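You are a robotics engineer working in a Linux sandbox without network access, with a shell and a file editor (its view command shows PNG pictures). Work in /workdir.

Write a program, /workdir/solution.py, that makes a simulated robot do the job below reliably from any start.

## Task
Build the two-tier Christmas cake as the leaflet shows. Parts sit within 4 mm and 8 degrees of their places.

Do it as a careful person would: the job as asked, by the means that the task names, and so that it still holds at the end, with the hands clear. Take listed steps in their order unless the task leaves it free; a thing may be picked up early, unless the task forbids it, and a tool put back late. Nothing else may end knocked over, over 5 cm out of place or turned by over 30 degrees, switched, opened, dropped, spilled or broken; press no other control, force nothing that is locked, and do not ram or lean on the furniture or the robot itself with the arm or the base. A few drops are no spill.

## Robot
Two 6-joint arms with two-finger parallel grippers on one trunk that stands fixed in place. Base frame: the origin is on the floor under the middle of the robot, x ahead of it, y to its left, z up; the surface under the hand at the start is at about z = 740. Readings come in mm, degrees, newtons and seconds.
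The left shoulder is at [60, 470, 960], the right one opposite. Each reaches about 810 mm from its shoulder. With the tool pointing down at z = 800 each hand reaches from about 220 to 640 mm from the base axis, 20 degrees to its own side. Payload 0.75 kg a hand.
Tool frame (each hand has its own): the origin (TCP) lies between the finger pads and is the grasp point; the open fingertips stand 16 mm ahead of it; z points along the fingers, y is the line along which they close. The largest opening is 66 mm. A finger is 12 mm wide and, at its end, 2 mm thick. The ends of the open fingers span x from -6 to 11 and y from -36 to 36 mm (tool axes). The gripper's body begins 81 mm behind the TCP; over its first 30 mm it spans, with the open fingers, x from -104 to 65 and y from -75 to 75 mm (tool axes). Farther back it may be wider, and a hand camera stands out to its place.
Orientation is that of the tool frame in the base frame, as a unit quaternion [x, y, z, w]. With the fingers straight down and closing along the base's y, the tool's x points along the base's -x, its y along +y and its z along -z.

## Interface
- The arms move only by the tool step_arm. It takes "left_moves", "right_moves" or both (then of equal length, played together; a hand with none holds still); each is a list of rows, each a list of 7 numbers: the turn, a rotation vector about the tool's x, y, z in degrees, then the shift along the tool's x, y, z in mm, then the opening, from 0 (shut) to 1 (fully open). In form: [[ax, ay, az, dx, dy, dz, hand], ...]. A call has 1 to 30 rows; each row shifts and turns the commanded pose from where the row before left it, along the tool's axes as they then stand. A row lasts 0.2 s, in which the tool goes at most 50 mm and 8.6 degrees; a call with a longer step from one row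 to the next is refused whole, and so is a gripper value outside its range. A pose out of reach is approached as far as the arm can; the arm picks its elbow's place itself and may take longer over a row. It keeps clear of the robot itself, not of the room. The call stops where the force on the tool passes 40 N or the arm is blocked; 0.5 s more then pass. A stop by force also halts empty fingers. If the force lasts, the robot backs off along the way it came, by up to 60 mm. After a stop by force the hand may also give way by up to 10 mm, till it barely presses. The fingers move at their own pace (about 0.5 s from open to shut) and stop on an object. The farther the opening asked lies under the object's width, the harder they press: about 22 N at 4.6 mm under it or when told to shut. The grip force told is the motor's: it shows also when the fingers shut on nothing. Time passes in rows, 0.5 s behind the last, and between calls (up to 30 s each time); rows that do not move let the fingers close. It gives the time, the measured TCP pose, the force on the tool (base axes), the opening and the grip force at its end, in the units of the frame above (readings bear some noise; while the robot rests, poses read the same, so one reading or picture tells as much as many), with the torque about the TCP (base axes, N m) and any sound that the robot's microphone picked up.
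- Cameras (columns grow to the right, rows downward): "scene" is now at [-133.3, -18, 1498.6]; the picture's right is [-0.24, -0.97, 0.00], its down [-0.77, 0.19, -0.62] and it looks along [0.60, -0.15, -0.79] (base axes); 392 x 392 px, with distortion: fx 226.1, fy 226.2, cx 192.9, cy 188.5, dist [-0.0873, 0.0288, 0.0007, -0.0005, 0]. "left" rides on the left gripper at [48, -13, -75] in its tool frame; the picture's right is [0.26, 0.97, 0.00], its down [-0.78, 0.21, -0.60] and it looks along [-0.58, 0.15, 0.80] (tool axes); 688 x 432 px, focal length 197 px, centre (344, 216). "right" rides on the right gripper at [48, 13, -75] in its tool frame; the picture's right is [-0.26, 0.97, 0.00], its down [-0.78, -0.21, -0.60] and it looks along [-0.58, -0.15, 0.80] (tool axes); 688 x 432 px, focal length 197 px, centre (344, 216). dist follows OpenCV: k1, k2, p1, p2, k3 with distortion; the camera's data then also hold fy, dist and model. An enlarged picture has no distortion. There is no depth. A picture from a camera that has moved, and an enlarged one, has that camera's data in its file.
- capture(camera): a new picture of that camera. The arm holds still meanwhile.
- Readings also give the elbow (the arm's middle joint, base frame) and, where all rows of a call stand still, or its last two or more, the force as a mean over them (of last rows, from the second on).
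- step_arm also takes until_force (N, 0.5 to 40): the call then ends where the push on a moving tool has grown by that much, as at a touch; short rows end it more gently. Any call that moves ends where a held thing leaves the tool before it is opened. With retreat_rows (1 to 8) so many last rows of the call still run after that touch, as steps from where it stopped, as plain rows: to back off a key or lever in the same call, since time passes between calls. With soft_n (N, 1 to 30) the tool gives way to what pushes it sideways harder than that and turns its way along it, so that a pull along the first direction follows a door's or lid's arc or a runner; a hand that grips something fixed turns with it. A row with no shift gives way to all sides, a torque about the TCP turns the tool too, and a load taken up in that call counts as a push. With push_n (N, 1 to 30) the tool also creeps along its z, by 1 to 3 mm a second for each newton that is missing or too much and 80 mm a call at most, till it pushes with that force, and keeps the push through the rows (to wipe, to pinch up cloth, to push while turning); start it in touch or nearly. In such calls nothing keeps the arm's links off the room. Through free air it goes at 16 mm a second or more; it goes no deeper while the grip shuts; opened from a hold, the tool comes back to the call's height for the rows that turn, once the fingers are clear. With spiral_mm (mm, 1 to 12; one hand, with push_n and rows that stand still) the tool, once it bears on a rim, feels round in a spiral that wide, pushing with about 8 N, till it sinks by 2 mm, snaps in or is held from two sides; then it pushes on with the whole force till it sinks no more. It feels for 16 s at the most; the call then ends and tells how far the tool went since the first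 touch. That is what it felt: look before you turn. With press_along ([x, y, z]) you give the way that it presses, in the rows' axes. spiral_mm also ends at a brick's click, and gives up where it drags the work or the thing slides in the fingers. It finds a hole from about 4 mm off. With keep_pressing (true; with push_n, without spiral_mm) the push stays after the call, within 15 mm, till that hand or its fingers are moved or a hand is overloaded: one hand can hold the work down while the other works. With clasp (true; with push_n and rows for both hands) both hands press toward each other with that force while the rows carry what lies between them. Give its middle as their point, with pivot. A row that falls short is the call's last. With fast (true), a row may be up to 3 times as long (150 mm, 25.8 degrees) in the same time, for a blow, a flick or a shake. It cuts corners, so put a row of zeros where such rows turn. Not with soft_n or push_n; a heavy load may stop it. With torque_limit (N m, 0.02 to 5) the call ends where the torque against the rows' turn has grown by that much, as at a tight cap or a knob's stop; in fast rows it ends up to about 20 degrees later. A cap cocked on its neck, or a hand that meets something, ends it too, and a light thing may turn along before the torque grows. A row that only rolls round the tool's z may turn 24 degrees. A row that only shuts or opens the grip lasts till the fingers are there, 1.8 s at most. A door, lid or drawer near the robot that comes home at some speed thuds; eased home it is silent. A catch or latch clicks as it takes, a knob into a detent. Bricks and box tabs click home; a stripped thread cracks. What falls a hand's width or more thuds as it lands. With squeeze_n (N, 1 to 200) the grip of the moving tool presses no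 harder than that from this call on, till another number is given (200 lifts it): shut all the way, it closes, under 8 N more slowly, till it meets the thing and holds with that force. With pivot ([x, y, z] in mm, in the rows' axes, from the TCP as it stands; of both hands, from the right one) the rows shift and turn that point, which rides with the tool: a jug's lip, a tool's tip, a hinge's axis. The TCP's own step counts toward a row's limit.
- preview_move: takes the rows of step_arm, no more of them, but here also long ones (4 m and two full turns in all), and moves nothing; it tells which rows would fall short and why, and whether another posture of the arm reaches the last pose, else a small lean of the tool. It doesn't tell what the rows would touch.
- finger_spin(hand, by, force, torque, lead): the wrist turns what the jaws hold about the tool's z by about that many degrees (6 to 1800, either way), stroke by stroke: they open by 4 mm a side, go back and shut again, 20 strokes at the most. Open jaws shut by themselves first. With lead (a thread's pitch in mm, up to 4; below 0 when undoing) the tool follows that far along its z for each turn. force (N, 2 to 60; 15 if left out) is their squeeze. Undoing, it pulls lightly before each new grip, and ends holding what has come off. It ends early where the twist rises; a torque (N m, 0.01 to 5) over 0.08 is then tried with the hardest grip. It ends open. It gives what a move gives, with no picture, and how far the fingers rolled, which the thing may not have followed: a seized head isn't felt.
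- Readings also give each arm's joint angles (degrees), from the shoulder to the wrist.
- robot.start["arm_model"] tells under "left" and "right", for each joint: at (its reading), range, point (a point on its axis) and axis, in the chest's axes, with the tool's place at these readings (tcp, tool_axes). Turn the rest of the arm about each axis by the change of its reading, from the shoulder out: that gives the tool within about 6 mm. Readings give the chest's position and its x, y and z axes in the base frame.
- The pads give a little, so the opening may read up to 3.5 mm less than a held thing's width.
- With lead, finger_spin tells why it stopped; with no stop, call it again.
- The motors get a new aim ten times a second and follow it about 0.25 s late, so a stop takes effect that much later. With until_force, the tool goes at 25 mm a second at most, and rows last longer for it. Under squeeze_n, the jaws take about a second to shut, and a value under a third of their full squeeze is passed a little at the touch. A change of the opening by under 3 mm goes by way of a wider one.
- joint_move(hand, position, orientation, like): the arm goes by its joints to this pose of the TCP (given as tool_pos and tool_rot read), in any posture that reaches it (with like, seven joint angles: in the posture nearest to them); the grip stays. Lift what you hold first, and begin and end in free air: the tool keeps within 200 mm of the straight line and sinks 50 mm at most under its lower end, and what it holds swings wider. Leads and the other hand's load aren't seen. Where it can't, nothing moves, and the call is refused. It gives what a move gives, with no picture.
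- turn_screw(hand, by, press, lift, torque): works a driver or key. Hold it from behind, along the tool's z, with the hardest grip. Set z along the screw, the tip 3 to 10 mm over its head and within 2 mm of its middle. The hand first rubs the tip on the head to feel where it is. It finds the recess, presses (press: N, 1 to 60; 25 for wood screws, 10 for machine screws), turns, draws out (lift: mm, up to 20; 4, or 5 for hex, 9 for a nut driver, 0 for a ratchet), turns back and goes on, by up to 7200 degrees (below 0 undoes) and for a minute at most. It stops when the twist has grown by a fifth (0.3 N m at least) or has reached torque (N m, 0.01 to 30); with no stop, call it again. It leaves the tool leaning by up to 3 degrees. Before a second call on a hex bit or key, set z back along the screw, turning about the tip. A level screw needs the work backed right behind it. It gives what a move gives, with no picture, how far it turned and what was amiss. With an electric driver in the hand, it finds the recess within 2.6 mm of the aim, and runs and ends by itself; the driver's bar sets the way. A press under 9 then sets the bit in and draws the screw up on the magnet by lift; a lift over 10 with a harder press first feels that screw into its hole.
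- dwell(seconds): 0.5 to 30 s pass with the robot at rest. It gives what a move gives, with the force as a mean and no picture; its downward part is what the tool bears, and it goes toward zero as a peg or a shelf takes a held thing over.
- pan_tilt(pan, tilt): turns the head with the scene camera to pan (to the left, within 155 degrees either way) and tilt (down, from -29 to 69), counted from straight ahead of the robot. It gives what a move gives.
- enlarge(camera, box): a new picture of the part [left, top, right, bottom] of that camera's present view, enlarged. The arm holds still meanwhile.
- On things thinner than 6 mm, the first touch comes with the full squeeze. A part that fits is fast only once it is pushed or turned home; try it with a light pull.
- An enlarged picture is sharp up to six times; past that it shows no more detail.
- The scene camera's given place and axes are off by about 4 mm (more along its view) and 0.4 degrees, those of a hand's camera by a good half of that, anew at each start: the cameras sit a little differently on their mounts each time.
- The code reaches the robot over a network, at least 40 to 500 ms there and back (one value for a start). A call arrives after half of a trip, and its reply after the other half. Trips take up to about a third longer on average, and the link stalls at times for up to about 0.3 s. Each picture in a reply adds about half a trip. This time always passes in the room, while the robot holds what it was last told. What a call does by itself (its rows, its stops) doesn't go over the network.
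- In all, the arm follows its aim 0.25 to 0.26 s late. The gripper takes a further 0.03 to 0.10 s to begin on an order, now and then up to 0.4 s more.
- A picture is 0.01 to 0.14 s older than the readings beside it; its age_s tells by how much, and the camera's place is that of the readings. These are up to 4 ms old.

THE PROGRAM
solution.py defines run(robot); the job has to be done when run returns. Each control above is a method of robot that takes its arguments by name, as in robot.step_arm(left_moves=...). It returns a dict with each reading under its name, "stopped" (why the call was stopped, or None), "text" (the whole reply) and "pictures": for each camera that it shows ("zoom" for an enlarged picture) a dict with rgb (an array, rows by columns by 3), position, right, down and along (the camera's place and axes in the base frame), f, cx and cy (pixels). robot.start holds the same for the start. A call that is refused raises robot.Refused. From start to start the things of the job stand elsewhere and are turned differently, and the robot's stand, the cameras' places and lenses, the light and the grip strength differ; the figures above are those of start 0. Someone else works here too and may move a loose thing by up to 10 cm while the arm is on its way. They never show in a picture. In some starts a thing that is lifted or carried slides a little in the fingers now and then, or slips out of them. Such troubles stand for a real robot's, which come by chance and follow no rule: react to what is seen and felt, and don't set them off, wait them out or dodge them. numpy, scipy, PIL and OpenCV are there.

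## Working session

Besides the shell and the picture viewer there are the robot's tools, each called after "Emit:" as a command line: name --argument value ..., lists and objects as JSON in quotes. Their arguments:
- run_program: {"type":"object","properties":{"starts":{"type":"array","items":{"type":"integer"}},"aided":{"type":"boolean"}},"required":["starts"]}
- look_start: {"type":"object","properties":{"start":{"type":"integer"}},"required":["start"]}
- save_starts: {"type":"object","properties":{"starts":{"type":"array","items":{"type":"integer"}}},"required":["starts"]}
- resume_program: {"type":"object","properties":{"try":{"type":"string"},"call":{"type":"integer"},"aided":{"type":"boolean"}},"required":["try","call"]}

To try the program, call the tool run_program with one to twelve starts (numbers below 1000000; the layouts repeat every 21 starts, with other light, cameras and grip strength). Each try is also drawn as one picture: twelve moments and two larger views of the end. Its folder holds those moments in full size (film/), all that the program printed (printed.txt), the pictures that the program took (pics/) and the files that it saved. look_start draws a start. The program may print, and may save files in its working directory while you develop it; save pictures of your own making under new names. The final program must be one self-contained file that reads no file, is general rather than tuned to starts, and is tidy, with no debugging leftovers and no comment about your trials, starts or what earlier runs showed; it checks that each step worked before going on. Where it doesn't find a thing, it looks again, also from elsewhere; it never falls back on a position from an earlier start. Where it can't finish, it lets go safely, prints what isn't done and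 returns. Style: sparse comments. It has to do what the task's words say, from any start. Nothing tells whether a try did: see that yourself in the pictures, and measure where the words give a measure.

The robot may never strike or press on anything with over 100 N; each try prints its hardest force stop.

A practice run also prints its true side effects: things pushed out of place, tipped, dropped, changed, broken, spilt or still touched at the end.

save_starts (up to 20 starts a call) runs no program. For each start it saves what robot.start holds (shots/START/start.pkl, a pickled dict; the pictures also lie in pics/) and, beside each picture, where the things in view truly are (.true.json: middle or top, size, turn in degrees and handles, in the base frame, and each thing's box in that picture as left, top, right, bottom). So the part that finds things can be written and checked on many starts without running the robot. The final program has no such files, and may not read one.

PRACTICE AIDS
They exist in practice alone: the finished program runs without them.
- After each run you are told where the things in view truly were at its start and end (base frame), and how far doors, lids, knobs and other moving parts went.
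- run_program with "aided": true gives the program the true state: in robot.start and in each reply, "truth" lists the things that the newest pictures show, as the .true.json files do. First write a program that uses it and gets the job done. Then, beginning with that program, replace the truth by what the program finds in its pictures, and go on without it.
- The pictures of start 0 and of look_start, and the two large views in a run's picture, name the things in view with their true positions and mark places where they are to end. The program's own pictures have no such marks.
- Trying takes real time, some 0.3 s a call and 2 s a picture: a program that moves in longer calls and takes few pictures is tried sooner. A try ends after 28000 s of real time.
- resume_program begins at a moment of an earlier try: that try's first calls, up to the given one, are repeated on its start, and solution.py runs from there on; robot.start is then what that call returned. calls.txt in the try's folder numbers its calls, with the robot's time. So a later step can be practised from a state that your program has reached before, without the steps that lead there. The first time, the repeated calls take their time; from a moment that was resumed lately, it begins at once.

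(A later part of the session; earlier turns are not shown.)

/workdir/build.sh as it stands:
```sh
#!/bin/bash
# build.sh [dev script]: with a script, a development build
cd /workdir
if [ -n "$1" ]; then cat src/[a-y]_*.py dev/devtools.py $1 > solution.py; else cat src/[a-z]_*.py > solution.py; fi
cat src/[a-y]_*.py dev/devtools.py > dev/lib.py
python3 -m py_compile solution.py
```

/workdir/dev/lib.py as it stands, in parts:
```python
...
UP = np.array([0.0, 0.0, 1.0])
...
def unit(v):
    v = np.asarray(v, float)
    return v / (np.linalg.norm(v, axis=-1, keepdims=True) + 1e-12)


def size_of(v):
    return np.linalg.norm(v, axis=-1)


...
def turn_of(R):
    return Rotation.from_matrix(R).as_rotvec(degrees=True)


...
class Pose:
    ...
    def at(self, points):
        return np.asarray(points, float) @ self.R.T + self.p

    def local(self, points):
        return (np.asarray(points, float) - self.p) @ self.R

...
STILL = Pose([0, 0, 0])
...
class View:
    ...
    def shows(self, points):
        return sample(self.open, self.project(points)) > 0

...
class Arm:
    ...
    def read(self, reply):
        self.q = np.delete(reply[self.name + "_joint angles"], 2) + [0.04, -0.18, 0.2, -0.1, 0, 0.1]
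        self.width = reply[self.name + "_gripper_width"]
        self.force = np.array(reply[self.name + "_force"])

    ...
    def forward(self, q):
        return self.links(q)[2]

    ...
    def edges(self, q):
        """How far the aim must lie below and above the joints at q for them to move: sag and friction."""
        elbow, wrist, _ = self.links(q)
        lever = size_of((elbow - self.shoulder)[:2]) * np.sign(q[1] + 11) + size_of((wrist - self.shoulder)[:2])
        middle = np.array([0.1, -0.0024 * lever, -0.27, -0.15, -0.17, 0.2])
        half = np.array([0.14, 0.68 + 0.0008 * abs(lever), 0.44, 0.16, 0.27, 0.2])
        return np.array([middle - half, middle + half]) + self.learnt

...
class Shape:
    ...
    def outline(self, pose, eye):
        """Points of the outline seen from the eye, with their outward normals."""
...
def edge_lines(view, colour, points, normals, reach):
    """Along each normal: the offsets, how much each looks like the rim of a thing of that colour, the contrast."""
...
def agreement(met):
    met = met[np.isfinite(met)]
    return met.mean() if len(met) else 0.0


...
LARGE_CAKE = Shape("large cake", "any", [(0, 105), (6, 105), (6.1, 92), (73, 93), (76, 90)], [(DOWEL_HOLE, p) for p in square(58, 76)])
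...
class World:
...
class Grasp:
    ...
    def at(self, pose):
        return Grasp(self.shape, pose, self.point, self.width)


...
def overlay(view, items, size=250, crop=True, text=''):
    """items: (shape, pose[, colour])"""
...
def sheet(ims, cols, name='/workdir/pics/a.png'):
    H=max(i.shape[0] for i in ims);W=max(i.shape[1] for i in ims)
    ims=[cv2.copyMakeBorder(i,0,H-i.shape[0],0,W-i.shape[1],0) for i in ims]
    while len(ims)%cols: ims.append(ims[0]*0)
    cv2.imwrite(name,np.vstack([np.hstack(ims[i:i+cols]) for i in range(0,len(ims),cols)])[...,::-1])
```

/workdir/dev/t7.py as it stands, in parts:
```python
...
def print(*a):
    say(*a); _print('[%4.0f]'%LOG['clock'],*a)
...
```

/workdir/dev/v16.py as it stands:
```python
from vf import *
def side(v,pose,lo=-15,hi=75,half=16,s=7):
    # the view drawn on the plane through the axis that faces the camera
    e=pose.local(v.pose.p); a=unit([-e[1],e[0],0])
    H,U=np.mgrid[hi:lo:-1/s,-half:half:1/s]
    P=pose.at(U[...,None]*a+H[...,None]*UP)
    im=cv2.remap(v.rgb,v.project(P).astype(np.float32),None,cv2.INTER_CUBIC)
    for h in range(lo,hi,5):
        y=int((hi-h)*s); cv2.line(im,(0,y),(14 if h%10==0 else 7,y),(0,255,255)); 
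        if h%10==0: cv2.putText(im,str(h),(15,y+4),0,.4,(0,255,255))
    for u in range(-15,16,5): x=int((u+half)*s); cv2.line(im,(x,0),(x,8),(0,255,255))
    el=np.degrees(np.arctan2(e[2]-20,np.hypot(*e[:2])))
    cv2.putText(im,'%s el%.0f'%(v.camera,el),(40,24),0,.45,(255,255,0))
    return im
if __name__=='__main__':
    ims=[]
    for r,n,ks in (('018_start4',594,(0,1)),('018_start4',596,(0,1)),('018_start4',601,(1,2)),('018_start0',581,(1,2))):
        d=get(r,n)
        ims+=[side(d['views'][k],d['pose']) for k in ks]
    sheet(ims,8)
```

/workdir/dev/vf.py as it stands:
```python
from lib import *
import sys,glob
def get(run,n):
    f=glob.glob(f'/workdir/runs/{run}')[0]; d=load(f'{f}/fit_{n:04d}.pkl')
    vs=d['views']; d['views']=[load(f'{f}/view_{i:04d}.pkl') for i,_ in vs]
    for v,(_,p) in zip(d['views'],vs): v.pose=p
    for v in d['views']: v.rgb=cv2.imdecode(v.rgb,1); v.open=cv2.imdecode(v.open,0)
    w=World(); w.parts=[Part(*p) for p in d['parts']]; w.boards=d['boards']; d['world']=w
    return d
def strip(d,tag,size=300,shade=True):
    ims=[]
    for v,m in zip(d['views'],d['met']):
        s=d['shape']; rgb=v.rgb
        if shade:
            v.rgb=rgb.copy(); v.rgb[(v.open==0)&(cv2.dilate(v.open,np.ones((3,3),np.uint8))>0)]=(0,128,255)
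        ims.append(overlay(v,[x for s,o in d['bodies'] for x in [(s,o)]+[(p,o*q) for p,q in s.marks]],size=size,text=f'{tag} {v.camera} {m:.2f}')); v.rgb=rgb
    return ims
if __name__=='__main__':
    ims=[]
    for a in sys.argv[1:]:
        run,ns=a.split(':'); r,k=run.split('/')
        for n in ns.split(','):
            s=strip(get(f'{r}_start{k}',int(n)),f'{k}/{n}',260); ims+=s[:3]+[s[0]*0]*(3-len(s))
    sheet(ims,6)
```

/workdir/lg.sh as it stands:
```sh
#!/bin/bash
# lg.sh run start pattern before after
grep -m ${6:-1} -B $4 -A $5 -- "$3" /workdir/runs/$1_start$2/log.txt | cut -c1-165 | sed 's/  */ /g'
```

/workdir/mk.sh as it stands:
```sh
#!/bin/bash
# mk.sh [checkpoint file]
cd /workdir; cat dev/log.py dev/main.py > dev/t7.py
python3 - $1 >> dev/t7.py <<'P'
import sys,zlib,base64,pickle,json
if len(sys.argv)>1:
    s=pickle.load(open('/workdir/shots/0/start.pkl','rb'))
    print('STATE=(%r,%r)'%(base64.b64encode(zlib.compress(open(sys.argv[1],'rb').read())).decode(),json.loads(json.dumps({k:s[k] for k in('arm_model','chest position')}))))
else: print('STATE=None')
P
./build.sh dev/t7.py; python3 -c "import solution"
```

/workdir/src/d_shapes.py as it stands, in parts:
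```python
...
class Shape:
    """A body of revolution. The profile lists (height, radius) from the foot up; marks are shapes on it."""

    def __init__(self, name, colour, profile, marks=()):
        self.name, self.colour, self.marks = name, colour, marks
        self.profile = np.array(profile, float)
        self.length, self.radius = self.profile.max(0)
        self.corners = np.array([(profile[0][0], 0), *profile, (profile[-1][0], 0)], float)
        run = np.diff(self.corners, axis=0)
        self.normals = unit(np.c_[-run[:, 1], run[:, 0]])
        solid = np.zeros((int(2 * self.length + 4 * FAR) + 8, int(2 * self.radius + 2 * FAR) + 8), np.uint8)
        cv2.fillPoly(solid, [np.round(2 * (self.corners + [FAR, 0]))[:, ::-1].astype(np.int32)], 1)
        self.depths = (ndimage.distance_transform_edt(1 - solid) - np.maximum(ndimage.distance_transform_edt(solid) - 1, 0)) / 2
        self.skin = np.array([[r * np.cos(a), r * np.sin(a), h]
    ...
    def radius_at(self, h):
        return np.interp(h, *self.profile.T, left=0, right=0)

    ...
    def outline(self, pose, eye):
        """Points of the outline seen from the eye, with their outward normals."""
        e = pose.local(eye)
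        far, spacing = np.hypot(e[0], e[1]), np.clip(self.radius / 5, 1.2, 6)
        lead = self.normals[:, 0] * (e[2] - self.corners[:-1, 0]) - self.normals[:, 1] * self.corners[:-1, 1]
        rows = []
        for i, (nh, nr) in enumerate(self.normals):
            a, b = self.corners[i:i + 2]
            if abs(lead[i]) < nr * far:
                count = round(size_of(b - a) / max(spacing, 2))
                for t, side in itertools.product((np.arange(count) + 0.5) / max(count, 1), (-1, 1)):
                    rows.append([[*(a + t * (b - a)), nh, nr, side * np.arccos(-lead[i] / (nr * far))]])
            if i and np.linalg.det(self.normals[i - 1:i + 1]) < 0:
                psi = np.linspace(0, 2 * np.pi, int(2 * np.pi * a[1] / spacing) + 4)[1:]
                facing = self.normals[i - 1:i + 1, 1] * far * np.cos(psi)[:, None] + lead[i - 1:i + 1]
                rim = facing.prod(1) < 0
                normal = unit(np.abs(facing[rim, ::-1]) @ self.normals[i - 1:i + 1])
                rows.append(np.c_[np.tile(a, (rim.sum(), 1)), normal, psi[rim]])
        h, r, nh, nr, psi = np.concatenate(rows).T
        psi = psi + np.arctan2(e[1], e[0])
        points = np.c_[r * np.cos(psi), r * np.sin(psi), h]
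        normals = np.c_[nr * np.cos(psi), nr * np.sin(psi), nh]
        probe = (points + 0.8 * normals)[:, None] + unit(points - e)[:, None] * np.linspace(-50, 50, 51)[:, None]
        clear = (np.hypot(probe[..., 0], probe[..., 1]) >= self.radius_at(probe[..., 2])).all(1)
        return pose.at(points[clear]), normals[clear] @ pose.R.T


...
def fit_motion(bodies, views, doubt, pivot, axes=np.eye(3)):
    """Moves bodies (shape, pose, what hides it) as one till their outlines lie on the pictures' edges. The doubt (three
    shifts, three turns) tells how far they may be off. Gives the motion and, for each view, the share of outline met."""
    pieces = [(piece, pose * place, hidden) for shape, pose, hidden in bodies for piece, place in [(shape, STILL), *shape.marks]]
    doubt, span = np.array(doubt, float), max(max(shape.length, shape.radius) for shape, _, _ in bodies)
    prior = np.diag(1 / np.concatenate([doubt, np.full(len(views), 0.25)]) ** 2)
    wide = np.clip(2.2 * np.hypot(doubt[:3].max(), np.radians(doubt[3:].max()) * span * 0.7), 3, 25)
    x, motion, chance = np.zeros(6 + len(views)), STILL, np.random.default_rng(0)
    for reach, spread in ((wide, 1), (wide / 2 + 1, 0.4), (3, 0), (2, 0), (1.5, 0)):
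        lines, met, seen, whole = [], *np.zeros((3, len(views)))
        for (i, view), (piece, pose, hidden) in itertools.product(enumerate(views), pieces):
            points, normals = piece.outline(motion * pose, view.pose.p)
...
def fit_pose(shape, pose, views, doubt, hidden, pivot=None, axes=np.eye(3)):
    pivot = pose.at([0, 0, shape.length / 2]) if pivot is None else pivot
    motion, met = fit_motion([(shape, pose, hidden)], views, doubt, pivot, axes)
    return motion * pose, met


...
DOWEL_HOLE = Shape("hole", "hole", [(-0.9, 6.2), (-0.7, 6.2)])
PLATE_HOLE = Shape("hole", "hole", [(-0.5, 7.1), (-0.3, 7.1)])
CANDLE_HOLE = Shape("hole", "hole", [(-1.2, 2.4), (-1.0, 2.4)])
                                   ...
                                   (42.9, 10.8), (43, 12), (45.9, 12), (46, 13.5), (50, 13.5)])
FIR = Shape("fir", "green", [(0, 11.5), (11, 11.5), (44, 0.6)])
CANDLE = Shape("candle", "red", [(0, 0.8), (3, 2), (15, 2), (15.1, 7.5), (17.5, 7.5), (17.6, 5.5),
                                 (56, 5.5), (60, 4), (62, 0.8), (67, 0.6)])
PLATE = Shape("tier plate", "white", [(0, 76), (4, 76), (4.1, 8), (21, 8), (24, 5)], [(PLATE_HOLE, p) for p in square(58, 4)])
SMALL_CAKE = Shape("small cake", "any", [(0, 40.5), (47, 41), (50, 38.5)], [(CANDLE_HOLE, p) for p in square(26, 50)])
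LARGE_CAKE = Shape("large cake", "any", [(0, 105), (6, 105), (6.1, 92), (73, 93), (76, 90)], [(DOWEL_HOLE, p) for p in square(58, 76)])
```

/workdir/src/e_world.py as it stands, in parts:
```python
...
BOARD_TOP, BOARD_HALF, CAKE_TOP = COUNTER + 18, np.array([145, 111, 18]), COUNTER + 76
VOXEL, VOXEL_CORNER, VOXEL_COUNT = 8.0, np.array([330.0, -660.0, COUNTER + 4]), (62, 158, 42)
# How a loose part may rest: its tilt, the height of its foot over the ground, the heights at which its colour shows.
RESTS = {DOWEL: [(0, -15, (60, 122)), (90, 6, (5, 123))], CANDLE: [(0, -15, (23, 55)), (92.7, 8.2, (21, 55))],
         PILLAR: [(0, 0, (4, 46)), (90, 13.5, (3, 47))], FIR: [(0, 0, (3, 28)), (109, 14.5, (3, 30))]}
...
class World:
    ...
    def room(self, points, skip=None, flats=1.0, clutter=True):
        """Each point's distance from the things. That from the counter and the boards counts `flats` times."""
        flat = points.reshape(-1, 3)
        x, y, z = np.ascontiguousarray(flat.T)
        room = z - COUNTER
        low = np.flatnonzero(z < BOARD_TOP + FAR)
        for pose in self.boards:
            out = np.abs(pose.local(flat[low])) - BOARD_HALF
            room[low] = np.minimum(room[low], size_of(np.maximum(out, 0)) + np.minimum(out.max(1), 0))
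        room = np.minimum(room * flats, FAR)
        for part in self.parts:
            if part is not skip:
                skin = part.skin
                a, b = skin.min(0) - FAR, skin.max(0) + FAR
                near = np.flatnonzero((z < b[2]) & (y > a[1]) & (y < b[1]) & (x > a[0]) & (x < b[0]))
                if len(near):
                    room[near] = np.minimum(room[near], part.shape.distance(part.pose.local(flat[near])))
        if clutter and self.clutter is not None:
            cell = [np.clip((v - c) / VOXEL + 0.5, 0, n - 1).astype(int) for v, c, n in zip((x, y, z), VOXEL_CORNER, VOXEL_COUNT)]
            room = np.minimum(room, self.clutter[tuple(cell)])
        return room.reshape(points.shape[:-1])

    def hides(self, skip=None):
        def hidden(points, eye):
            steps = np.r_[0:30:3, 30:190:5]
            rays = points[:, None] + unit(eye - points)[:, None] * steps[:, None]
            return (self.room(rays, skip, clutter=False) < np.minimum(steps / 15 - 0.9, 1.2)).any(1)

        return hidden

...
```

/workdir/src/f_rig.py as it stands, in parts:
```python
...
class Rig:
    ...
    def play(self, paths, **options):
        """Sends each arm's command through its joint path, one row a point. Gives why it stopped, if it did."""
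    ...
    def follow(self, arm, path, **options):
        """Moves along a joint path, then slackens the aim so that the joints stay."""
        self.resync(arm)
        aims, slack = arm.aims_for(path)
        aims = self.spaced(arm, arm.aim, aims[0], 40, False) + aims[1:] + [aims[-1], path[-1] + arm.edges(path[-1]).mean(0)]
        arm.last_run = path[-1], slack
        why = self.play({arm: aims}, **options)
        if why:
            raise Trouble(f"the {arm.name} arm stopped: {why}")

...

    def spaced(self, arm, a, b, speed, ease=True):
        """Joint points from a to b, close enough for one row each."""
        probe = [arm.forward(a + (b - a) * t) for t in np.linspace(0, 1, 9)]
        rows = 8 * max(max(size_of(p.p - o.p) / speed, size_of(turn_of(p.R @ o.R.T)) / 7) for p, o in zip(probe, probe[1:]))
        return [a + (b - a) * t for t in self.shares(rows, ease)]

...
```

```bash
cd /workdir; python3 - <<'E'
def sub(f,a,b,n=1):
    s=open(f).read(); assert s.count(a)>=1,(f,a); open(f,'w').write(s.replace(a,b) if n==0 else s.replace(a,b,n))
f='src/d_shapes.py'
sub(f,'''    """A body of revolution. The profile lists (height, radius) from the foot up; marks are shapes on it."""

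    def __init__(self, name, colour, profile, marks=()):
        self.name, self.colour, self.marks = name, colour, marks
''','''    """A body of revolution. The profile lists (height, radius) from the foot up; marks are holes in it.
    One of several colours shows as its coats, each up to its own height."""

    def __init__(self, name, colour, profile, marks=(), coats=(), up_to=np.inf):
        self.name, self.colour, self.marks, self.up_to = name, colour, marks, up_to
        self.pieces = [(coat, STILL) for coat in coats or [self]] + list(marks)
''')
sub(f,"self.radius_at(probe[..., 2])).all(1)\n","self.radius_at(probe[..., 2])).all(1) & (h <= self.up_to)\n")
sub(f,"for piece, place in [(shape, STILL), *shape.marks]]","for piece, place in shape.pieces]")
sub(f,'''CANDLE = Shape("candle", "red", [(0, 0.8), (3, 2), (15, 2), (15.1, 7.5), (17.5, 7.5), (17.6, 5.5),
                                 (56, 5.5), (60, 4), (62, 0.8), (67, 0.6)])
''','''HOLDER, WAX = [(0, 0.6), (3, 1.8), (17.5, 1.8), (17.6, 4.5), (19.5, 7.2), (22, 7.2)], [(22.1, 5.5), (59, 5.5), (66, 1.8)]
CANDLE = Shape("candle", "red", HOLDER + WAX, coats=[Shape("holder", "wood", HOLDER + WAX, up_to=22), Shape("wax", "red", WAX)])
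''')
f='src/e_world.py'
sub(f,'''        if clutter and self.clutter is not None:
''','''        if clutter:
            room = np.minimum(room, np.hypot(np.maximum(x - STAND[0], 0), np.maximum(z - STAND[1], 0)))
        if clutter and self.clutter is not None:
''')
sub(f,'''VOXEL, VOXEL_CORNER''','''STAND = 178.0, 848.0  # The arms keep out of the robot's own stand: below this x and z.
VOXEL, VOXEL_CORNER''')
sub(f,"CANDLE: [(0, -15, (23, 55)), (92.7, 8.2, (21, 55))]","CANDLE: [(0, -15, (27, 57)), (92.6, 8.2, (25, 57))]")
f='src/f_rig.py'
sub(f,'''        aims = self.spaced(arm, arm.aim, aims[0], 40, False) + aims[1:] + [aims[-1], path[-1] + arm.edges(path[-1]).mean(0)]
        arm.last_run = path[-1], slack
        why = self.play({arm: aims}, **options)
''','''        aims = [arm.aim, *aims, aims[-1], path[-1] + arm.edges(path[-1]).mean(0)]
        arm.last_run = path[-1], slack
        why = self.play({arm: [aim for a, b in zip(aims, aims[1:]) for aim in self.spaced(arm, a, b, 46, False, 8)]}, **options)
''')
sub(f,"def spaced(self, arm, a, b, speed, ease=True):","def spaced(self, arm, a, b, speed, ease=True, swing=6.5):")
sub(f,'''        probe = [arm.forward(a + (b - a) * t) for t in np.linspace(0, 1, 9)]
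        rows = 8 * max(max(size_of(p.p - o.p) / speed, size_of(turn_of(p.R @ o.R.T)) / 7) for p, o in zip(probe, probe[1:]))
''','''        count = int(np.abs(b - a).max() / 15) + 1
        probe = [arm.forward(a + (b - a) * t) for t in np.linspace(0, 1, count + 1)]
        rows = count * max(max(size_of(p.p - o.p) / speed, size_of(turn_of(p.R @ o.R.T)) / swing) for p, o in zip(probe, probe[1:]))
''')
E
./mk.sh; cd dev; cat > v18.py <<'E'
from vf import *
from v16 import side
ims=[]
for r,n in (('018_start4',596),('018_start4',601),('018_start4',637),('018_start0',576),('018_start0',581),('018_start0',593)):
    d=get(r,n); t=time.time()
    pose,met=fit_pose(CANDLE,d['pose'],d['views'],[7,2,7,4,18,4] if n in(601,637,593) else d['doubt'],d['world'].hides(),d['pivot'],d['axes']); print(n,pose.p,pose.p-d['pose'].p,met,time.time()-t)
    ims+=[overlay(v,[(p,pose) for p,_ in CANDLE.pieces],size=300,text='%.2f'%m) for v,m in zip(d['views'],met)]
    if len(met)==2: ims.append(ims[0]*0)
sheet(ims,6)
E
python3 v18.py
```

```text
596 [394.38 -45.07 772.67] [ 0.24 -1.09  0.26] [0.81 0.75] 0.04932117462158203
601 [ 594.05 -259.2   925.24] [-0.02 -3.63 -8.23] [0.72 0.94 0.83] 0.0706024169921875
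637 [ 592.39 -260.76  920.33] [-3.48 -3.74 -7.36] [0.72 0.94 0.93] 0.07150912284851074
576 [331.41   5.12 778.13] [1.82 0.16 2.29] [0.87 0.75] 0.04440140724182129
581 [ 504.17 -145.4   932.98] [ 0.91  0.78 -1.22] [0.7  0.96 0.9 ] 0.06830048561096191
593 [ 496.67 -150.17  920.25] [-8.71 -6.44 -5.65] [0.76 0.92 0.91] 0.07242321968078613
```

View /workdir/pics/a.png

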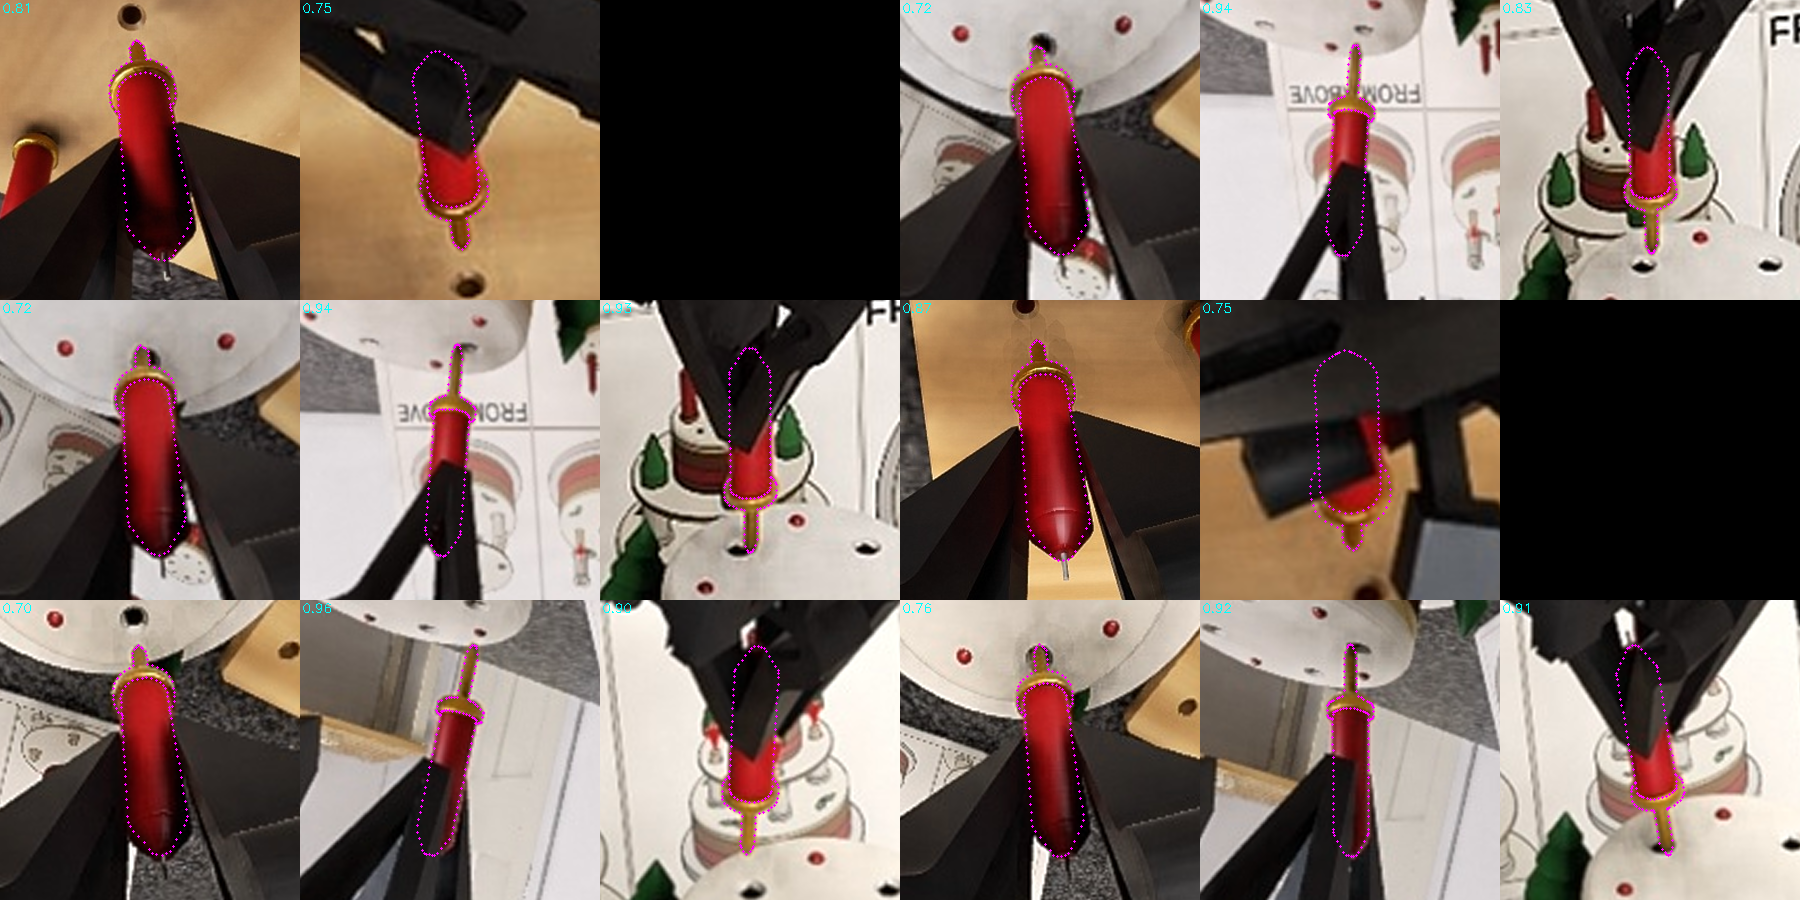

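```bash
cd /workdir/dev; cat > res.py <<'E'
from vf import *
import collections,re
R=collections.defaultdict(list)
for run in ('018_start4','018_start0','018_start7'):
    ns=[int(m[1]) for m in re.finditer(r'(?:st|fit) (\d+)',open(f'/workdir/runs/{run}/log.txt').read())]
    for n in ns[::3]+ns[1::7]:
        d=get(run,n); w=d['world']
        if d['shape'] is CANDLE or agreement(d['met'])<0.5: continue
        for v in d['views']:
            for s,o in d['bodies']:
                w2=World(); w2.boards=w.boards; w2.parts=[p for p in w.parts if not(p.shape is s and size_of(p.pose.p-o.p)<6)]
                for piece,pl in s.pieces:
                    pose=o*pl; P,N=piece.outline(pose,v.pose.p); ok=v.shows(P)&~w2.hides()(P+N,v.pose.p)
                    if ok.sum()<3: continue
                    P,N=P[ok],N[ok]; off,lk,c=edge_lines(v,piece.colour,P,N,3.5)
                    b=np.argmax(lk*(1-0.3*(off/off[-1])**2),1); L=pose.local(P); nl=N@pose.R
                    for l,nn,k,x in zip(L,nl,lk.max(1),off[b]):
                        h=l[2]; hs=piece.profile[np.argmin(size_of(piece.profile-[h,np.hypot(*l[:2])]))]
                        key=('%.1f,%.1f'%tuple(hs) if abs(hs[0]-h)<0.02 else 'side%d'%(h//10*10)) if piece is s else 'hole'
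                        R[s.name,key,'up' if nn[2]>0.4 else 'down' if nn[2]<-0.4 else 'side'].append((x,k))
for k in sorted(R):
    a=np.array(R[k]); g=a[a[:,1]>0.2,0]
    if len(g)>60 and k[0]!='dowel': print(k,len(a),'found %.2f'%(len(g)/len(a)),np.percentile(g,[25,50,75]).round(1))
E
python3 res.py
```

```text
Traceback (most recent call last):
  File "/workdir/dev/res.py", line 7, in <module>
    d=get(run,n); w=d['world']
  File "/workdir/dev/vf.py", line 4, in get
    f=glob.glob(f'/workdir/runs/{run}')[0]; d=load(f'{f}/fit_{n:04d}.pkl')
                                              ~~~~^^^^^^^^^^^^^^^^^^^^^^^^
  File "/workdir/dev/lib.py", line 1710, in load
    return rich(pickle.load(open(name, 'rb')))
                            ~~~~^^^^^^^^^^^^
FileNotFoundError: [Errno 2] No such file or directory: '/workdir/runs/018_start4/fit_0000.pkl'
```

```bash
cd /workdir/dev; sed -i "s/r'(?:st|fit) (\\\\d+)'/r'   (?:st|fit) (\\\\d+)'/" res.py; python3 res.py
```

```text
('fir', '0.0,11.5', 'down') 1418 found 0.99 [0.  0.  0.4]
('fir', '0.0,11.5', 'side') 668 found 0.97 [-0.2  0.   0. ]
('fir', '11.0,11.5', 'side') 401 found 0.99 [-0.3  0.   0.2]
('fir', '44.0,0.6', 'up') 76 found 1.00 [-1.4 -0.8 -0.4]
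('fir', 'side0', 'side') 1168 found 0.98 [-0.2  0.   0. ]
('fir', 'side10', 'side') 737 found 0.96 [-0.3  0.2  0.5]
('fir', 'side20', 'side') 851 found 0.97 [-0.5  0.3  0.8]
('fir', 'side30', 'side') 643 found 0.98 [0.  0.6 1. ]
('fir', 'side40', 'side') 315 found 0.97 [-0.4  0.   0.3]
('large cake', '0.0,105.0', 'down') 1047 found 0.97 [-1.3 -0.5  0.4]
('large cake', '0.0,105.0', 'side') 2285 found 1.00 [-2.2 -0.9  0. ]
('large cake', '6.0,105.0', 'side') 3734 found 0.99 [0.3 1.2 2.2]
('large cake', '6.0,105.0', 'up') 1114 found 0.99 [0.4 2.2 2.9]
('large cake', '73.0,93.0', 'side') 3817 found 0.99 [-2.4 -1.6  0. ]
('large cake', '73.0,93.0', 'up') 4016 found 0.99 [-1.8 -1.2 -0.4]
('large cake', '76.0,90.0', 'up') 4393 found 0.91 [-0.8 -0.5 -0.3]
('large cake', 'hole', 'down') 7621 found 0.98 [-0.7 -0.3  0. ]
('large cake', 'hole', 'side') 3882 found 1.00 [0.  0.4 1.3]
('large cake', 'hole', 'up') 3498 found 0.99 [-0.3  0.   1.6]
('large cake', 'side0', 'side') 373 found 1.00 [-0.9 -0.4  0.9]
('large cake', 'side30', 'side') 178 found 0.99 [-2.5 -2.  -0.6]
('large cake', 'side40', 'side') 466 found 0.98 [-2.6 -1.8 -0.4]
('large cake', 'side50', 'side') 1013 found 0.99 [-2.2 -0.8  1. ]
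('large cake', 'side60', 'side') 1016 found 0.97 [-2.4 -1.2  0. ]
('large cake', 'side70', 'up') 318 found 0.97 [-1.2 -0.8  0. ]
('pillar', '0.0,13.5', 'down') 1146 found 0.94 [-0.4  0.   0.2]
('pillar', '0.0,13.5', 'side') 294 found 0.89 [-0.8 -0.2  0. ]
('pillar', '4.0,13.5', 'side') 234 found 0.93 [-0.2  0.   0. ]
('pillar', '4.0,13.5', 'up') 327 found 0.93 [-0.2  0.   0.4]
('pillar', '43.0,12.0', 'down') 189 found 0.86 [-1.2  0.   0.2]
('pillar', '43.0,12.0', 'side') 118 found 0.78 [-0.4  0.   0.3]
('pillar', '46.0,13.5', 'down') 199 found 0.83 [-1.2  0.   0.2]
('pillar', '46.0,13.5', 'side') 117 found 0.81 [-1.2 -0.2  0. ]
('pillar', '50.0,13.5', 'side') 86 found 0.88 [-0.2  0.   0.2]
('pillar', '50.0,13.5', 'up') 947 found 0.76 [-0.2  0.   0.2]
('pillar', '7.0,12.0', 'side') 204 found 0.91 [-0.2  0.   0.6]
('pillar', '7.0,12.0', 'up') 224 found 0.90 [-0.2  0.   0.4]
('pillar', 'side0', 'side') 369 found 0.94 [-0.2  0.2  0.6]
('pillar', 'side10', 'side') 419 found 0.92 [-0.2  0.   0.2]
('pillar', 'side20', 'side') 293 found 0.95 [-0.8  0.   0.2]
('pillar', 'side30', 'side') 478 found 0.90 [-1.8  0.   0.2]
('pillar', 'side40', 'side') 271 found 0.69 [-0.7  0.   0.2]
('small cake', '0.0,40.5', 'down') 2741 found 1.00 [-1.  -0.6 -0.3]
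('small cake', '0.0,40.5', 'side') 830 found 0.99 [-0.3  0.   0.4]
('small cake', '47.0,41.0', 'side') 2480 found 0.72 [0.  0.3 0.6]
('small cake', '47.0,41.0', 'up') 2325 found 0.86 [0.3 0.5 1.1]
('small cake', '50.0,38.5', 'up') 4889 found 0.80 [-0.4  0.   0.4]
('small cake', 'hole', 'down') 8107 found 0.96 [-0.3  0.   0. ]
('small cake', 'hole', 'side') 7193 found 0.98 [0.  0.2 0.6]
('small cake', 'hole', 'up') 8154 found 0.97 [-0.4 -0.3  0.3]
('small cake', 'side0', 'side') 1152 found 1.00 [0.  0.3 0.6]
('small cake', 'side10', 'side') 637 found 1.00 [0.  0.3 0.4]
('small cake', 'side20', 'side') 1306 found 1.00 [-0.3  0.3  0.4]
('small cake', 'side30', 'side') 1303 found 0.94 [0.  0.3 0.6]
('small cake', 'side40', 'side') 645 found 0.73 [0.3 0.6 1. ]
('small cake', 'side40', 'up') 644 found 0.94 [0.3 0.4 0.6]
('tier plate', '0.0,76.0', 'down') 4941 found 1.00 [-1.7 -0.8 -0.3]
('tier plate', '0.0,76.0', 'side') 1750 found 0.99 [-0.7  0.   0.4]
('tier plate', '4.0,76.0', 'side') 1916 found 0.96 [-0.2  0.   0.3]
('tier plate', '4.0,76.0', 'up') 4036 found 0.85 [-0.3  0.   0.2]
('tier plate', 'hole', 'down') 5389 found 0.96 [0.2 0.8 2. ]
('tier plate', 'hole', 'side') 2503 found 0.98 [0.  0.4 0.8]
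('tier plate', 'hole', 'up') 1287 found 0.96 [-0.4  0.3  0.8]
('tier plate', 'side0', 'side') 413 found 0.91 [0.  0.3 0.5]
```

```bash
cd /workdir/dev; cat > v19.py <<'E'
from vf import *
from v16 import side
import re
c=[]
for run in ('018_start4','018_start7','018_start13'):
    for m in re.finditer(r"   st (\d+) \['[lr]'\].*met \[(0\.[789])",open(f'/workdir/runs/{run}/log.txt').read()):
        if int(m[1])%5: continue
        d=get(run,int(m[1])); v=d['views'][0]; e=d['out'].local(v.pose.p); a=unit([-e[1],e[0],0])
        for s in (1,-1):
            P=d['out'].at(np.outer([95,105,95],a*s)+np.outer([76,3,40],UP))
            if v.shows(P).all(): c.append((np.degrees(np.arctan2(e[2]-40,np.hypot(*e[:2]))),run,int(m[1]),s))
c.sort(); print(c[:4]); 
ims=[]
for _,run,n,s in c[:40:13]:
    d=get(run,n); v=d['views'][0]
    ims.append(overlay(v,[(LARGE_CAKE,d['out'])],size=620))
sheet(ims[:3],3)
E
python3 v19.py
```

```text
[(np.float64(24.9831030259295), '018_start4', 85, -1), (np.float64(24.9831030259295), '018_start4', 85, 1), (np.float64(25.17847643555918), '018_start13', 10, -1), (np.float64(25.17847643555918), '018_start13', 10, 1)]
```

View /workdir/pics/a.png

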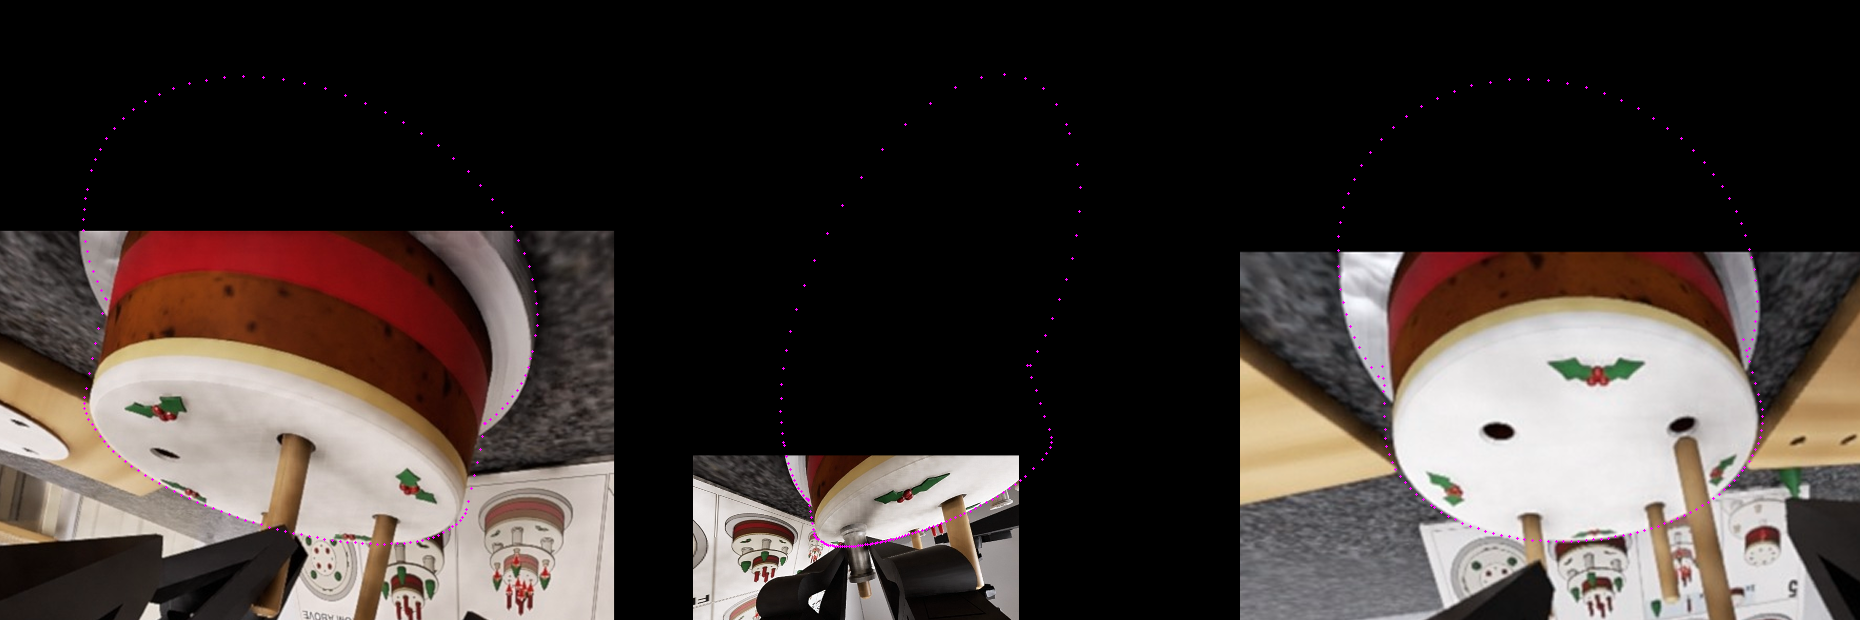

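```bash
cd /workdir; python3 - <<'E'
def sub(f,a,b,n=1):
    s=open(f).read(); assert s.count(a)>=1,(f,a); open(f,'w').write(s.replace(a,b) if n==0 else s.replace(a,b,n))
f='src/d_shapes.py'
sub(f,"[(0, 105), (6, 105), (6.1, 92), (73, 93), (76, 90)]","[(0, 105), (10, 105), (10.1, 90), (73, 90.6), (76, 88)]")
sub(f,"[(0, 40.5), (47, 41), (50, 38.5)]","[(0.4, 40.7), (47.5, 41.5), (50, 39)]")
sub(f,"[(0, 11.5), (11, 11.5), (44, 0.6)]","[(0, 11.5), (11, 11.5), (33, 4.9), (43.5, 0.8)]")
sub(f,'[(-0.5, 7.1), (-0.3, 7.1)]','[(-0.5, 7.5), (-0.3, 7.5)]')
s=open('dev/res.py').read()
s=s.replace("            for s,o in d['bodies']:\n","""            for s,o in d['bodies']:
                if not s.marks: continue
                w2=World(); w2.boards=w.boards; w2.parts=[p for p in w.parts if not(p.shape is s and size_of(p.pose.p-o.p)<6)]
                o,m=fit_pose(s,o,[v],[1,1,.5,.2,.2,1],w2.hides())
                if not agreement(m)>0.6: continue
""").replace("for n in ns[::3]+ns[1::7]:","for n in ns[::5]:")
open('dev/res.py','w').write(s)
E
./mk.sh; cd dev; python3 res.py
```

```text
('large cake', '0.0,105.0', 'down') 419 found 0.98 [-1.2 -0.4  0. ]
('large cake', '0.0,105.0', 'side') 745 found 1.00 [-2.2 -0.9 -0.4]
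('large cake', '10.0,105.0', 'side') 1360 found 0.97 [0.  0.4 0.8]
('large cake', '10.0,105.0', 'up') 598 found 0.93 [0.6 0.9 1.4]
('large cake', '73.0,90.6', 'side') 1198 found 0.99 [-0.3  0.   0.4]
('large cake', '73.0,90.6', 'up') 1106 found 0.99 [0.  0.  0.4]
('large cake', '76.0,88.0', 'up') 2022 found 0.91 [0.  0.3 0.4]
('large cake', 'hole', 'down') 3054 found 0.99 [-0.4  0.   0. ]
('large cake', 'hole', 'side') 1615 found 1.00 [0.  0.5 1.3]
('large cake', 'hole', 'up') 1550 found 1.00 [-0.4  0.   1.5]
('large cake', 'side0', 'side') 229 found 1.00 [-0.4  0.   0.3]
('large cake', 'side40', 'side') 72 found 1.00 [-0.5 -0.3  0. ]
('large cake', 'side50', 'side') 336 found 0.96 [-0.8 -0.4  0.3]
('large cake', 'side60', 'side') 363 found 0.92 [0.  0.3 0.7]
('large cake', 'side70', 'up') 152 found 0.95 [0.3 0.4 0.8]
('small cake', '0.4,40.7', 'down') 819 found 1.00 [-0.9 -0.4  0. ]
('small cake', '0.4,40.7', 'side') 260 found 1.00 [-0.2  0.   0.2]
('small cake', '47.5,41.5', 'side') 903 found 0.73 [-0.3  0.   0. ]
('small cake', '47.5,41.5', 'up') 1084 found 0.86 [-0.3  0.   1.2]
('small cake', '50.0,39.0', 'up') 1128 found 0.81 [-0.5 -0.3  0. ]
('small cake', 'hole', 'down') 2274 found 0.99 [-0.3  0.   0. ]
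('small cake', 'hole', 'side') 2597 found 0.99 [0.  0.2 0.6]
('small cake', 'hole', 'up') 2305 found 0.99 [-0.3  0.   0. ]
('small cake', 'side0', 'side') 319 found 0.99 [0.  0.  0.4]
('small cake', 'side10', 'side') 170 found 1.00 [-0.3  0.   0.3]
('small cake', 'side20', 'side') 357 found 1.00 [-0.4  0.   0. ]
('small cake', 'side30', 'side') 352 found 0.93 [-0.5  0.   0. ]
('small cake', 'side40', 'side') 178 found 0.71 [0.  0.3 0.4]
('small cake', 'side40', 'up') 152 found 0.82 [-0.3  0.   0. ]
('tier plate', '0.0,76.0', 'down') 1050 found 1.00 [-1.6 -0.9  0. ]
('tier plate', '0.0,76.0', 'side') 506 found 0.98 [-0.4  0.   0.4]
('tier plate', '4.0,76.0', 'side') 583 found 0.95 [0. 0. 0.]
('tier plate', '4.0,76.0', 'up') 1403 found 0.90 [-0.2  0.   0. ]
('tier plate', 'hole', 'down') 1454 found 0.97 [0.  0.2 1.6]
('tier plate', 'hole', 'side') 912 found 0.98 [-0.4  0.   0.4]
('tier plate', 'hole', 'up') 547 found 0.96 [-0.7 -0.2  0.3]
('tier plate', 'side0', 'side') 107 found 0.93 [0.  0.3 0.5]
```

```bash
cd /workdir; L(){ ./lg.sh 018 $1 "$2" $3 $4 $5| grep -v " st [0-9]" | grep -v CHECKP| grep -v "fit [0-9]* dowel \["| cut -c1-130; echo; }; L 4 "fir does not go on" 95 45 | grep -E "put|fir|glide|trying" | tail -42; cd dev; python3 - <<'E'
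from vf import *
sheet(strip(get('018_start0',200),'200',330)+strip(get('018_start0',199),'199',330),5)
E
```

```text
[1086] fit 504 fir [472.7 -3.2 758.2] d [-0. 0.1 0. ] rot [-0. 0. -0.] tilt 0.5 met [0.83 0.87]
[1088] glide right miss [-1.7 -0.4 -0.4] force [-0.4 -0.7 -0.5] q2 60 q4 47
[1088] fit 505 fir [472.7 -3.5 758.2] d [-0. -0.3 0. ] rot [-0. -0. -0.] tilt 0.5 met [0.84 0.71]
[1091] fit 506 fir (held) [474.6 -2.5 788.3] d [ 0.6 0.5 -1.2] rot [ 0.4 -0.7 -0. ] tilt 1.6 met [0.75 0.89]
[1091] put SEAT right h22 lean19 az20 c1.2 at [ 529. -310. 870.]
[1108] fit 510 fir (held) [ 529.3 -309.8 896.3] d [ 0.6 -0.3 -0.4] rot [-1.1 0.6 0. ] tilt 1.4 met [0.7 0.78 0.89]
[1111] glide right miss [-1.9 -0.1 -1.4] force [-0.9 0.5 -1.6] q2 96 q4 46
[1112] glide right miss [-1.5 0.5 1.3] force [ 0.5 -0.1 -1.1] q2 96 q4 47
[1112] fit 515 fir (held) [ 528.4 -309.4 889.8] d [ 0.3 0.1 -0.2] rot [-0.3 0.4 0. ] tilt 0.4 met [0.77 0.8 0.91]
[1114] glide right miss [-1.6 0.4 -0. ] force [ 4.7 1. -0.3] q2 97 q4 46
[1114] fit 520 fir (held) [ 529.7 -311. 888. ] d [ 0.6 -0.2 -0.2] rot [-0.3 -0.1 -0. ] tilt 0.4 met [0.79 0.78 0.93]
[1117] glide right miss [-2.2 -0.1 -3.8] force [-3.7 -0.6 -2.7] q2 98 q4 44
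[1117] fit 525 fir (held) [ 528.2 -311.3 871.5] d [-0.4 0.2 -0.1] rot [0.4 0.1 0. ] tilt 0.6 met [0.76 0.77 0.96]
[1121] fit 530 fir (held) [ 529. -311.2 895.3] d [-0.4 -0.1 0.2] rot [-0. 0.5 0. ] tilt 1.0 met [0.8 0.83 0.93]
[1123] glide right miss [-0.6 -1.9 -0.2] force [-0.8 -0.8 -1.7] q2 97 q4 45
[1124] glide right miss [-1.4 -0.4 -0.3] force [ 1.2 -0.3 0.7] q2 97 q4 45
[1124] fit 535 fir (held) [ 529.9 -311.8 888.2] d [ 1. -0.2 -0.1] rot [-0.4 -0.8 -0. ] tilt 1.0 met [0.75 0.8 0.92]
[1128] glide right miss [-2.1 -0.4 -1.9] force [-3.3 -0.7 -2.3] q2 98 q4 44
[1128] fit 540 fir (held) [ 528.2 -311.5 872.8] d [-0.2 0.3 -0.5] rot [ 0.1 -0. 0. ] tilt 0.3 met [0.81 0.75 0.92]
[1131] fit 545 fir (held) [ 529.5 -311.4 894.4] d [-0.7 -0.2 0.6] rot [-0.2 0.4 0. ] tilt 0.6 met [0.8 0.79 0.92]
[1134] glide right miss [0. 0.7 1.9] force [-2.1 -2.4 -1.9] q2 97 q4 46
[1135] glide right miss [-1.1 0.5 -0.2] force [-1.8 -0.5 -0.8] q2 97 q4 45
[1135] fit 550 fir (held) [ 529.1 -310.4 888.7] d [0.5 0.4 0.1] rot [-0.3 -0.2 0. ] tilt 0.4 met [0.81 0.81 0.9 ]
[1138] glide right miss [-2. -0.3 -1.6] force [-3.5 -0.8 -2.3] q2 98 q4 44
[1138] fit 555 fir (held) [ 527.8 -311.5 872.7] d [ 0.4 -0. -0.8] rot [ 0.9 -1.5 -0.1] tilt 1.4 met [0.8 0.78 0.94]
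[1141] fit 560 fir (held) [ 527.3 -311.9 894.4] d [-0.2 -0.2 0.7] rot [-0.1 0.2 -0. ] tilt 1.0 met [0.74 0.84 0.94]
[1141] trying again: the fir does not go on
[1144] put SEAT right h23 lean19 az27 c1.0 at [ 528. -311. 870.]
[1166] fit 565 fir (held) [ 528.1 -311.8 897.6] d [-0.1 -0.2 -0.2] rot [-0.3 -0.6 -0. ] tilt 0.6 met [0.74 0.84 0.96]
[1169] glide right miss [-2.7 -1. -1.7] force [-1.6 -0.3 -1.5] q2 95 q4 49
[1170] glide right miss [-1.6 1.3 -0.3] force [4.6 2.1 0.6] q2 95 q4 49
[1170] fit 570 fir (held) [ 527.6 -309.6 888.7] d [-0.3 0.6 0.4] rot [0.1 0.2 0. ] tilt 0.2 met [0.78 0.78 0.93]
[1173] glide right miss [-1.9 -0. -1.4] force [ 1. 1.2 -0.7] q2 95 q4 48
[1173] fit 575 fir (held) [ 527.7 -311.6 887.7] d [-0.1 0. -0.2] rot [-0. -0. 0.] tilt 0.2 met [0.79 0.87 0.96]
[1176] glide right miss [-1.5 -0.6 -1.6] force [-0.5 0.2 -3.2] q2 96 q4 46
[1176] fit 580 fir (held) [ 527.7 -312.1 872.5] d [ 0.8 -0.3 -0.4] rot [-0.1 -0.5 -0. ] tilt 0.2 met [0.77 0.8 0.96]
[1178] glide right miss [-0.7 1. 2. ] force [-0.5 0.5 0.2] q2 96 q4 46
[1178] fit 585 fir (held) [ 529.7 -311.6 871.2] d [-0.2 -0.1 0. ] rot [ 0.6 -0.2 -0. ] tilt 1.0 met [0.72 0.69 0.9 ]
[1180] glide right miss [-0.5 1.9 5.2] force [-1.8 0.9 6.4] q2 96 q4 46
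[1180] fit 589 fir (held) [ 530.8 -311.5 871. ] d [-0.3 0.2 -0.1] rot [ 0.4 -0. 0. ] tilt 1.0 met [0.8 0.7 0.88]
[1185] fit 593 fir [ 529.2 -310.9 871.4] d [-1.5 0.6 0.4] rot [-0.6 1. 0. ] tilt 0.4 met [0.84 0.79 0.9 ]
[1185] confirm fir off [ 2.3 -0.4 1.4] tilt 0.4
```

View /workdir/pics/a.png

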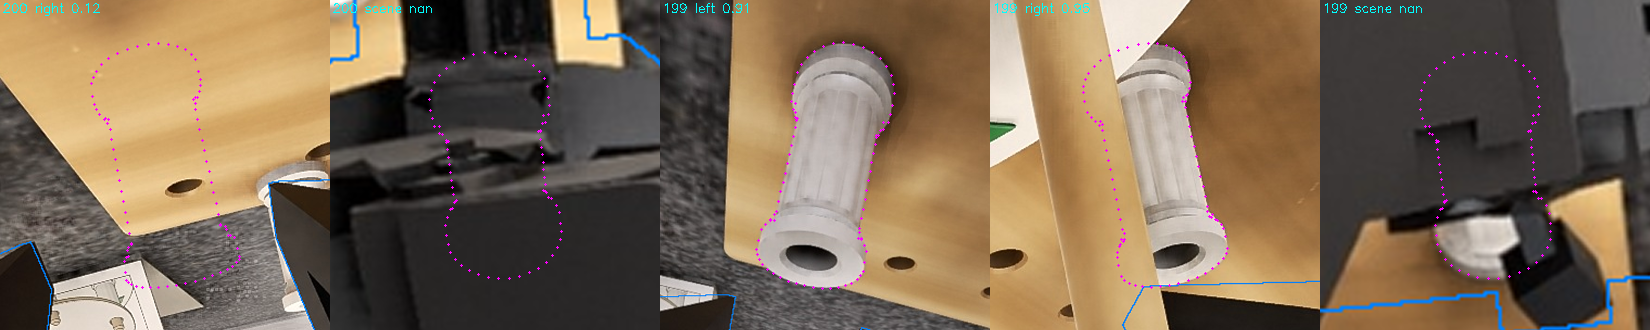

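```bash
cd /workdir; awk '/^\[1091\] put/{f=1} /^\[1141\] trying/{f=0} f' runs/018_start4/log.txt | grep -E "fit [0-9]* dowel|st [0-9]* \['s" | cut -c8-130 | tr -s ' ' | head -14; cat dev/flt.py; cat dev/tr.py
```

```text
 st 507 ['s'] d [-1. 0.4 -0. ] yaw 0.5 met [0.69]
 fit 511 dowel [ 528.4 -310.5 755.9] d [ 0.2 -0.4 -0.3] rot [0. 0. 0.] tilt 0.1 met [0.52 0.91 1. ]
 st 512 ['s'] d [ 0.6 0.1 -0. ] yaw 0.5 met [0.66]
 fit 516 dowel [ 529.2 -310.7 755.8] d [-0.1 0.1 -0.1] rot [-0. -0. -0.] tilt 0.1 met [ nan 0.85 nan]
 st 517 ['s'] d [ 0.3 -0.1 -0. ] yaw 0.9 met [0.67]
 fit 521 dowel [ 529.7 -311.1 755.8] d [-0.4 0.4 -0. ] rot [-0.1 -0.1 -0. ] tilt 0.1 met [ nan 0.92 nan]
 st 522 ['s'] d [-0.1 -0.4 -0. ] yaw 3.8 met [0.63]
 fit 526 dowel [ 532.1 -314.3 755.8] d [-0. 0.1 -0. ] rot [-0. -0. -0.] tilt 0.1 met [nan nan nan]
 st 527 ['s'] d [-0.9 0.7 -0. ] yaw -3.1 met [0.68]
 fit 531 dowel [ 528.8 -311. 755.6] d [-0.4 0.3 -0.2] rot [-0. -0. -0.] tilt 0.1 met [ nan 0.96 0.9 ]
 st 532 ['s'] d [ 0.8 -0.4 -0. ] yaw 0.2 met [0.71]
 fit 536 dowel [ 529.5 -311.3 755.4] d [-0.2 0.2 -0.1] rot [-0. -0. -0.] tilt 0.1 met [ nan 0.94 nan]
 st 537 ['s'] d [-0. -0.3 -0. ] yaw 2.8 met [0.65]
 fit 541 dowel [ 531.4 -313.8 755.4] d [0. 0. 0.] rot [0. 0. 0.] tilt 0.1 met [nan nan nan]
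import sys,re
for l in sys.stdin:
    m=[float(x) for x in re.findall(r'\[([0-9.]+)\]',l)]
    if 'NONE' in l or 'STUCK' in l or 'Error' in l or (m and max(m)>float(sys.argv[1])): print(l.rstrip().replace('l-','l+'))
import json,glob,numpy as np
def truth(k):
    out=[]
    for f in sorted(glob.glob(f'/workdir/shots/{k%21}/pics/*.true.json')):
        for t in json.load(open(f))['things']:
            if not any(t['name']==o['name'] and t['centre']==o['centre'] for o in out): out.append(t)
    return out
```

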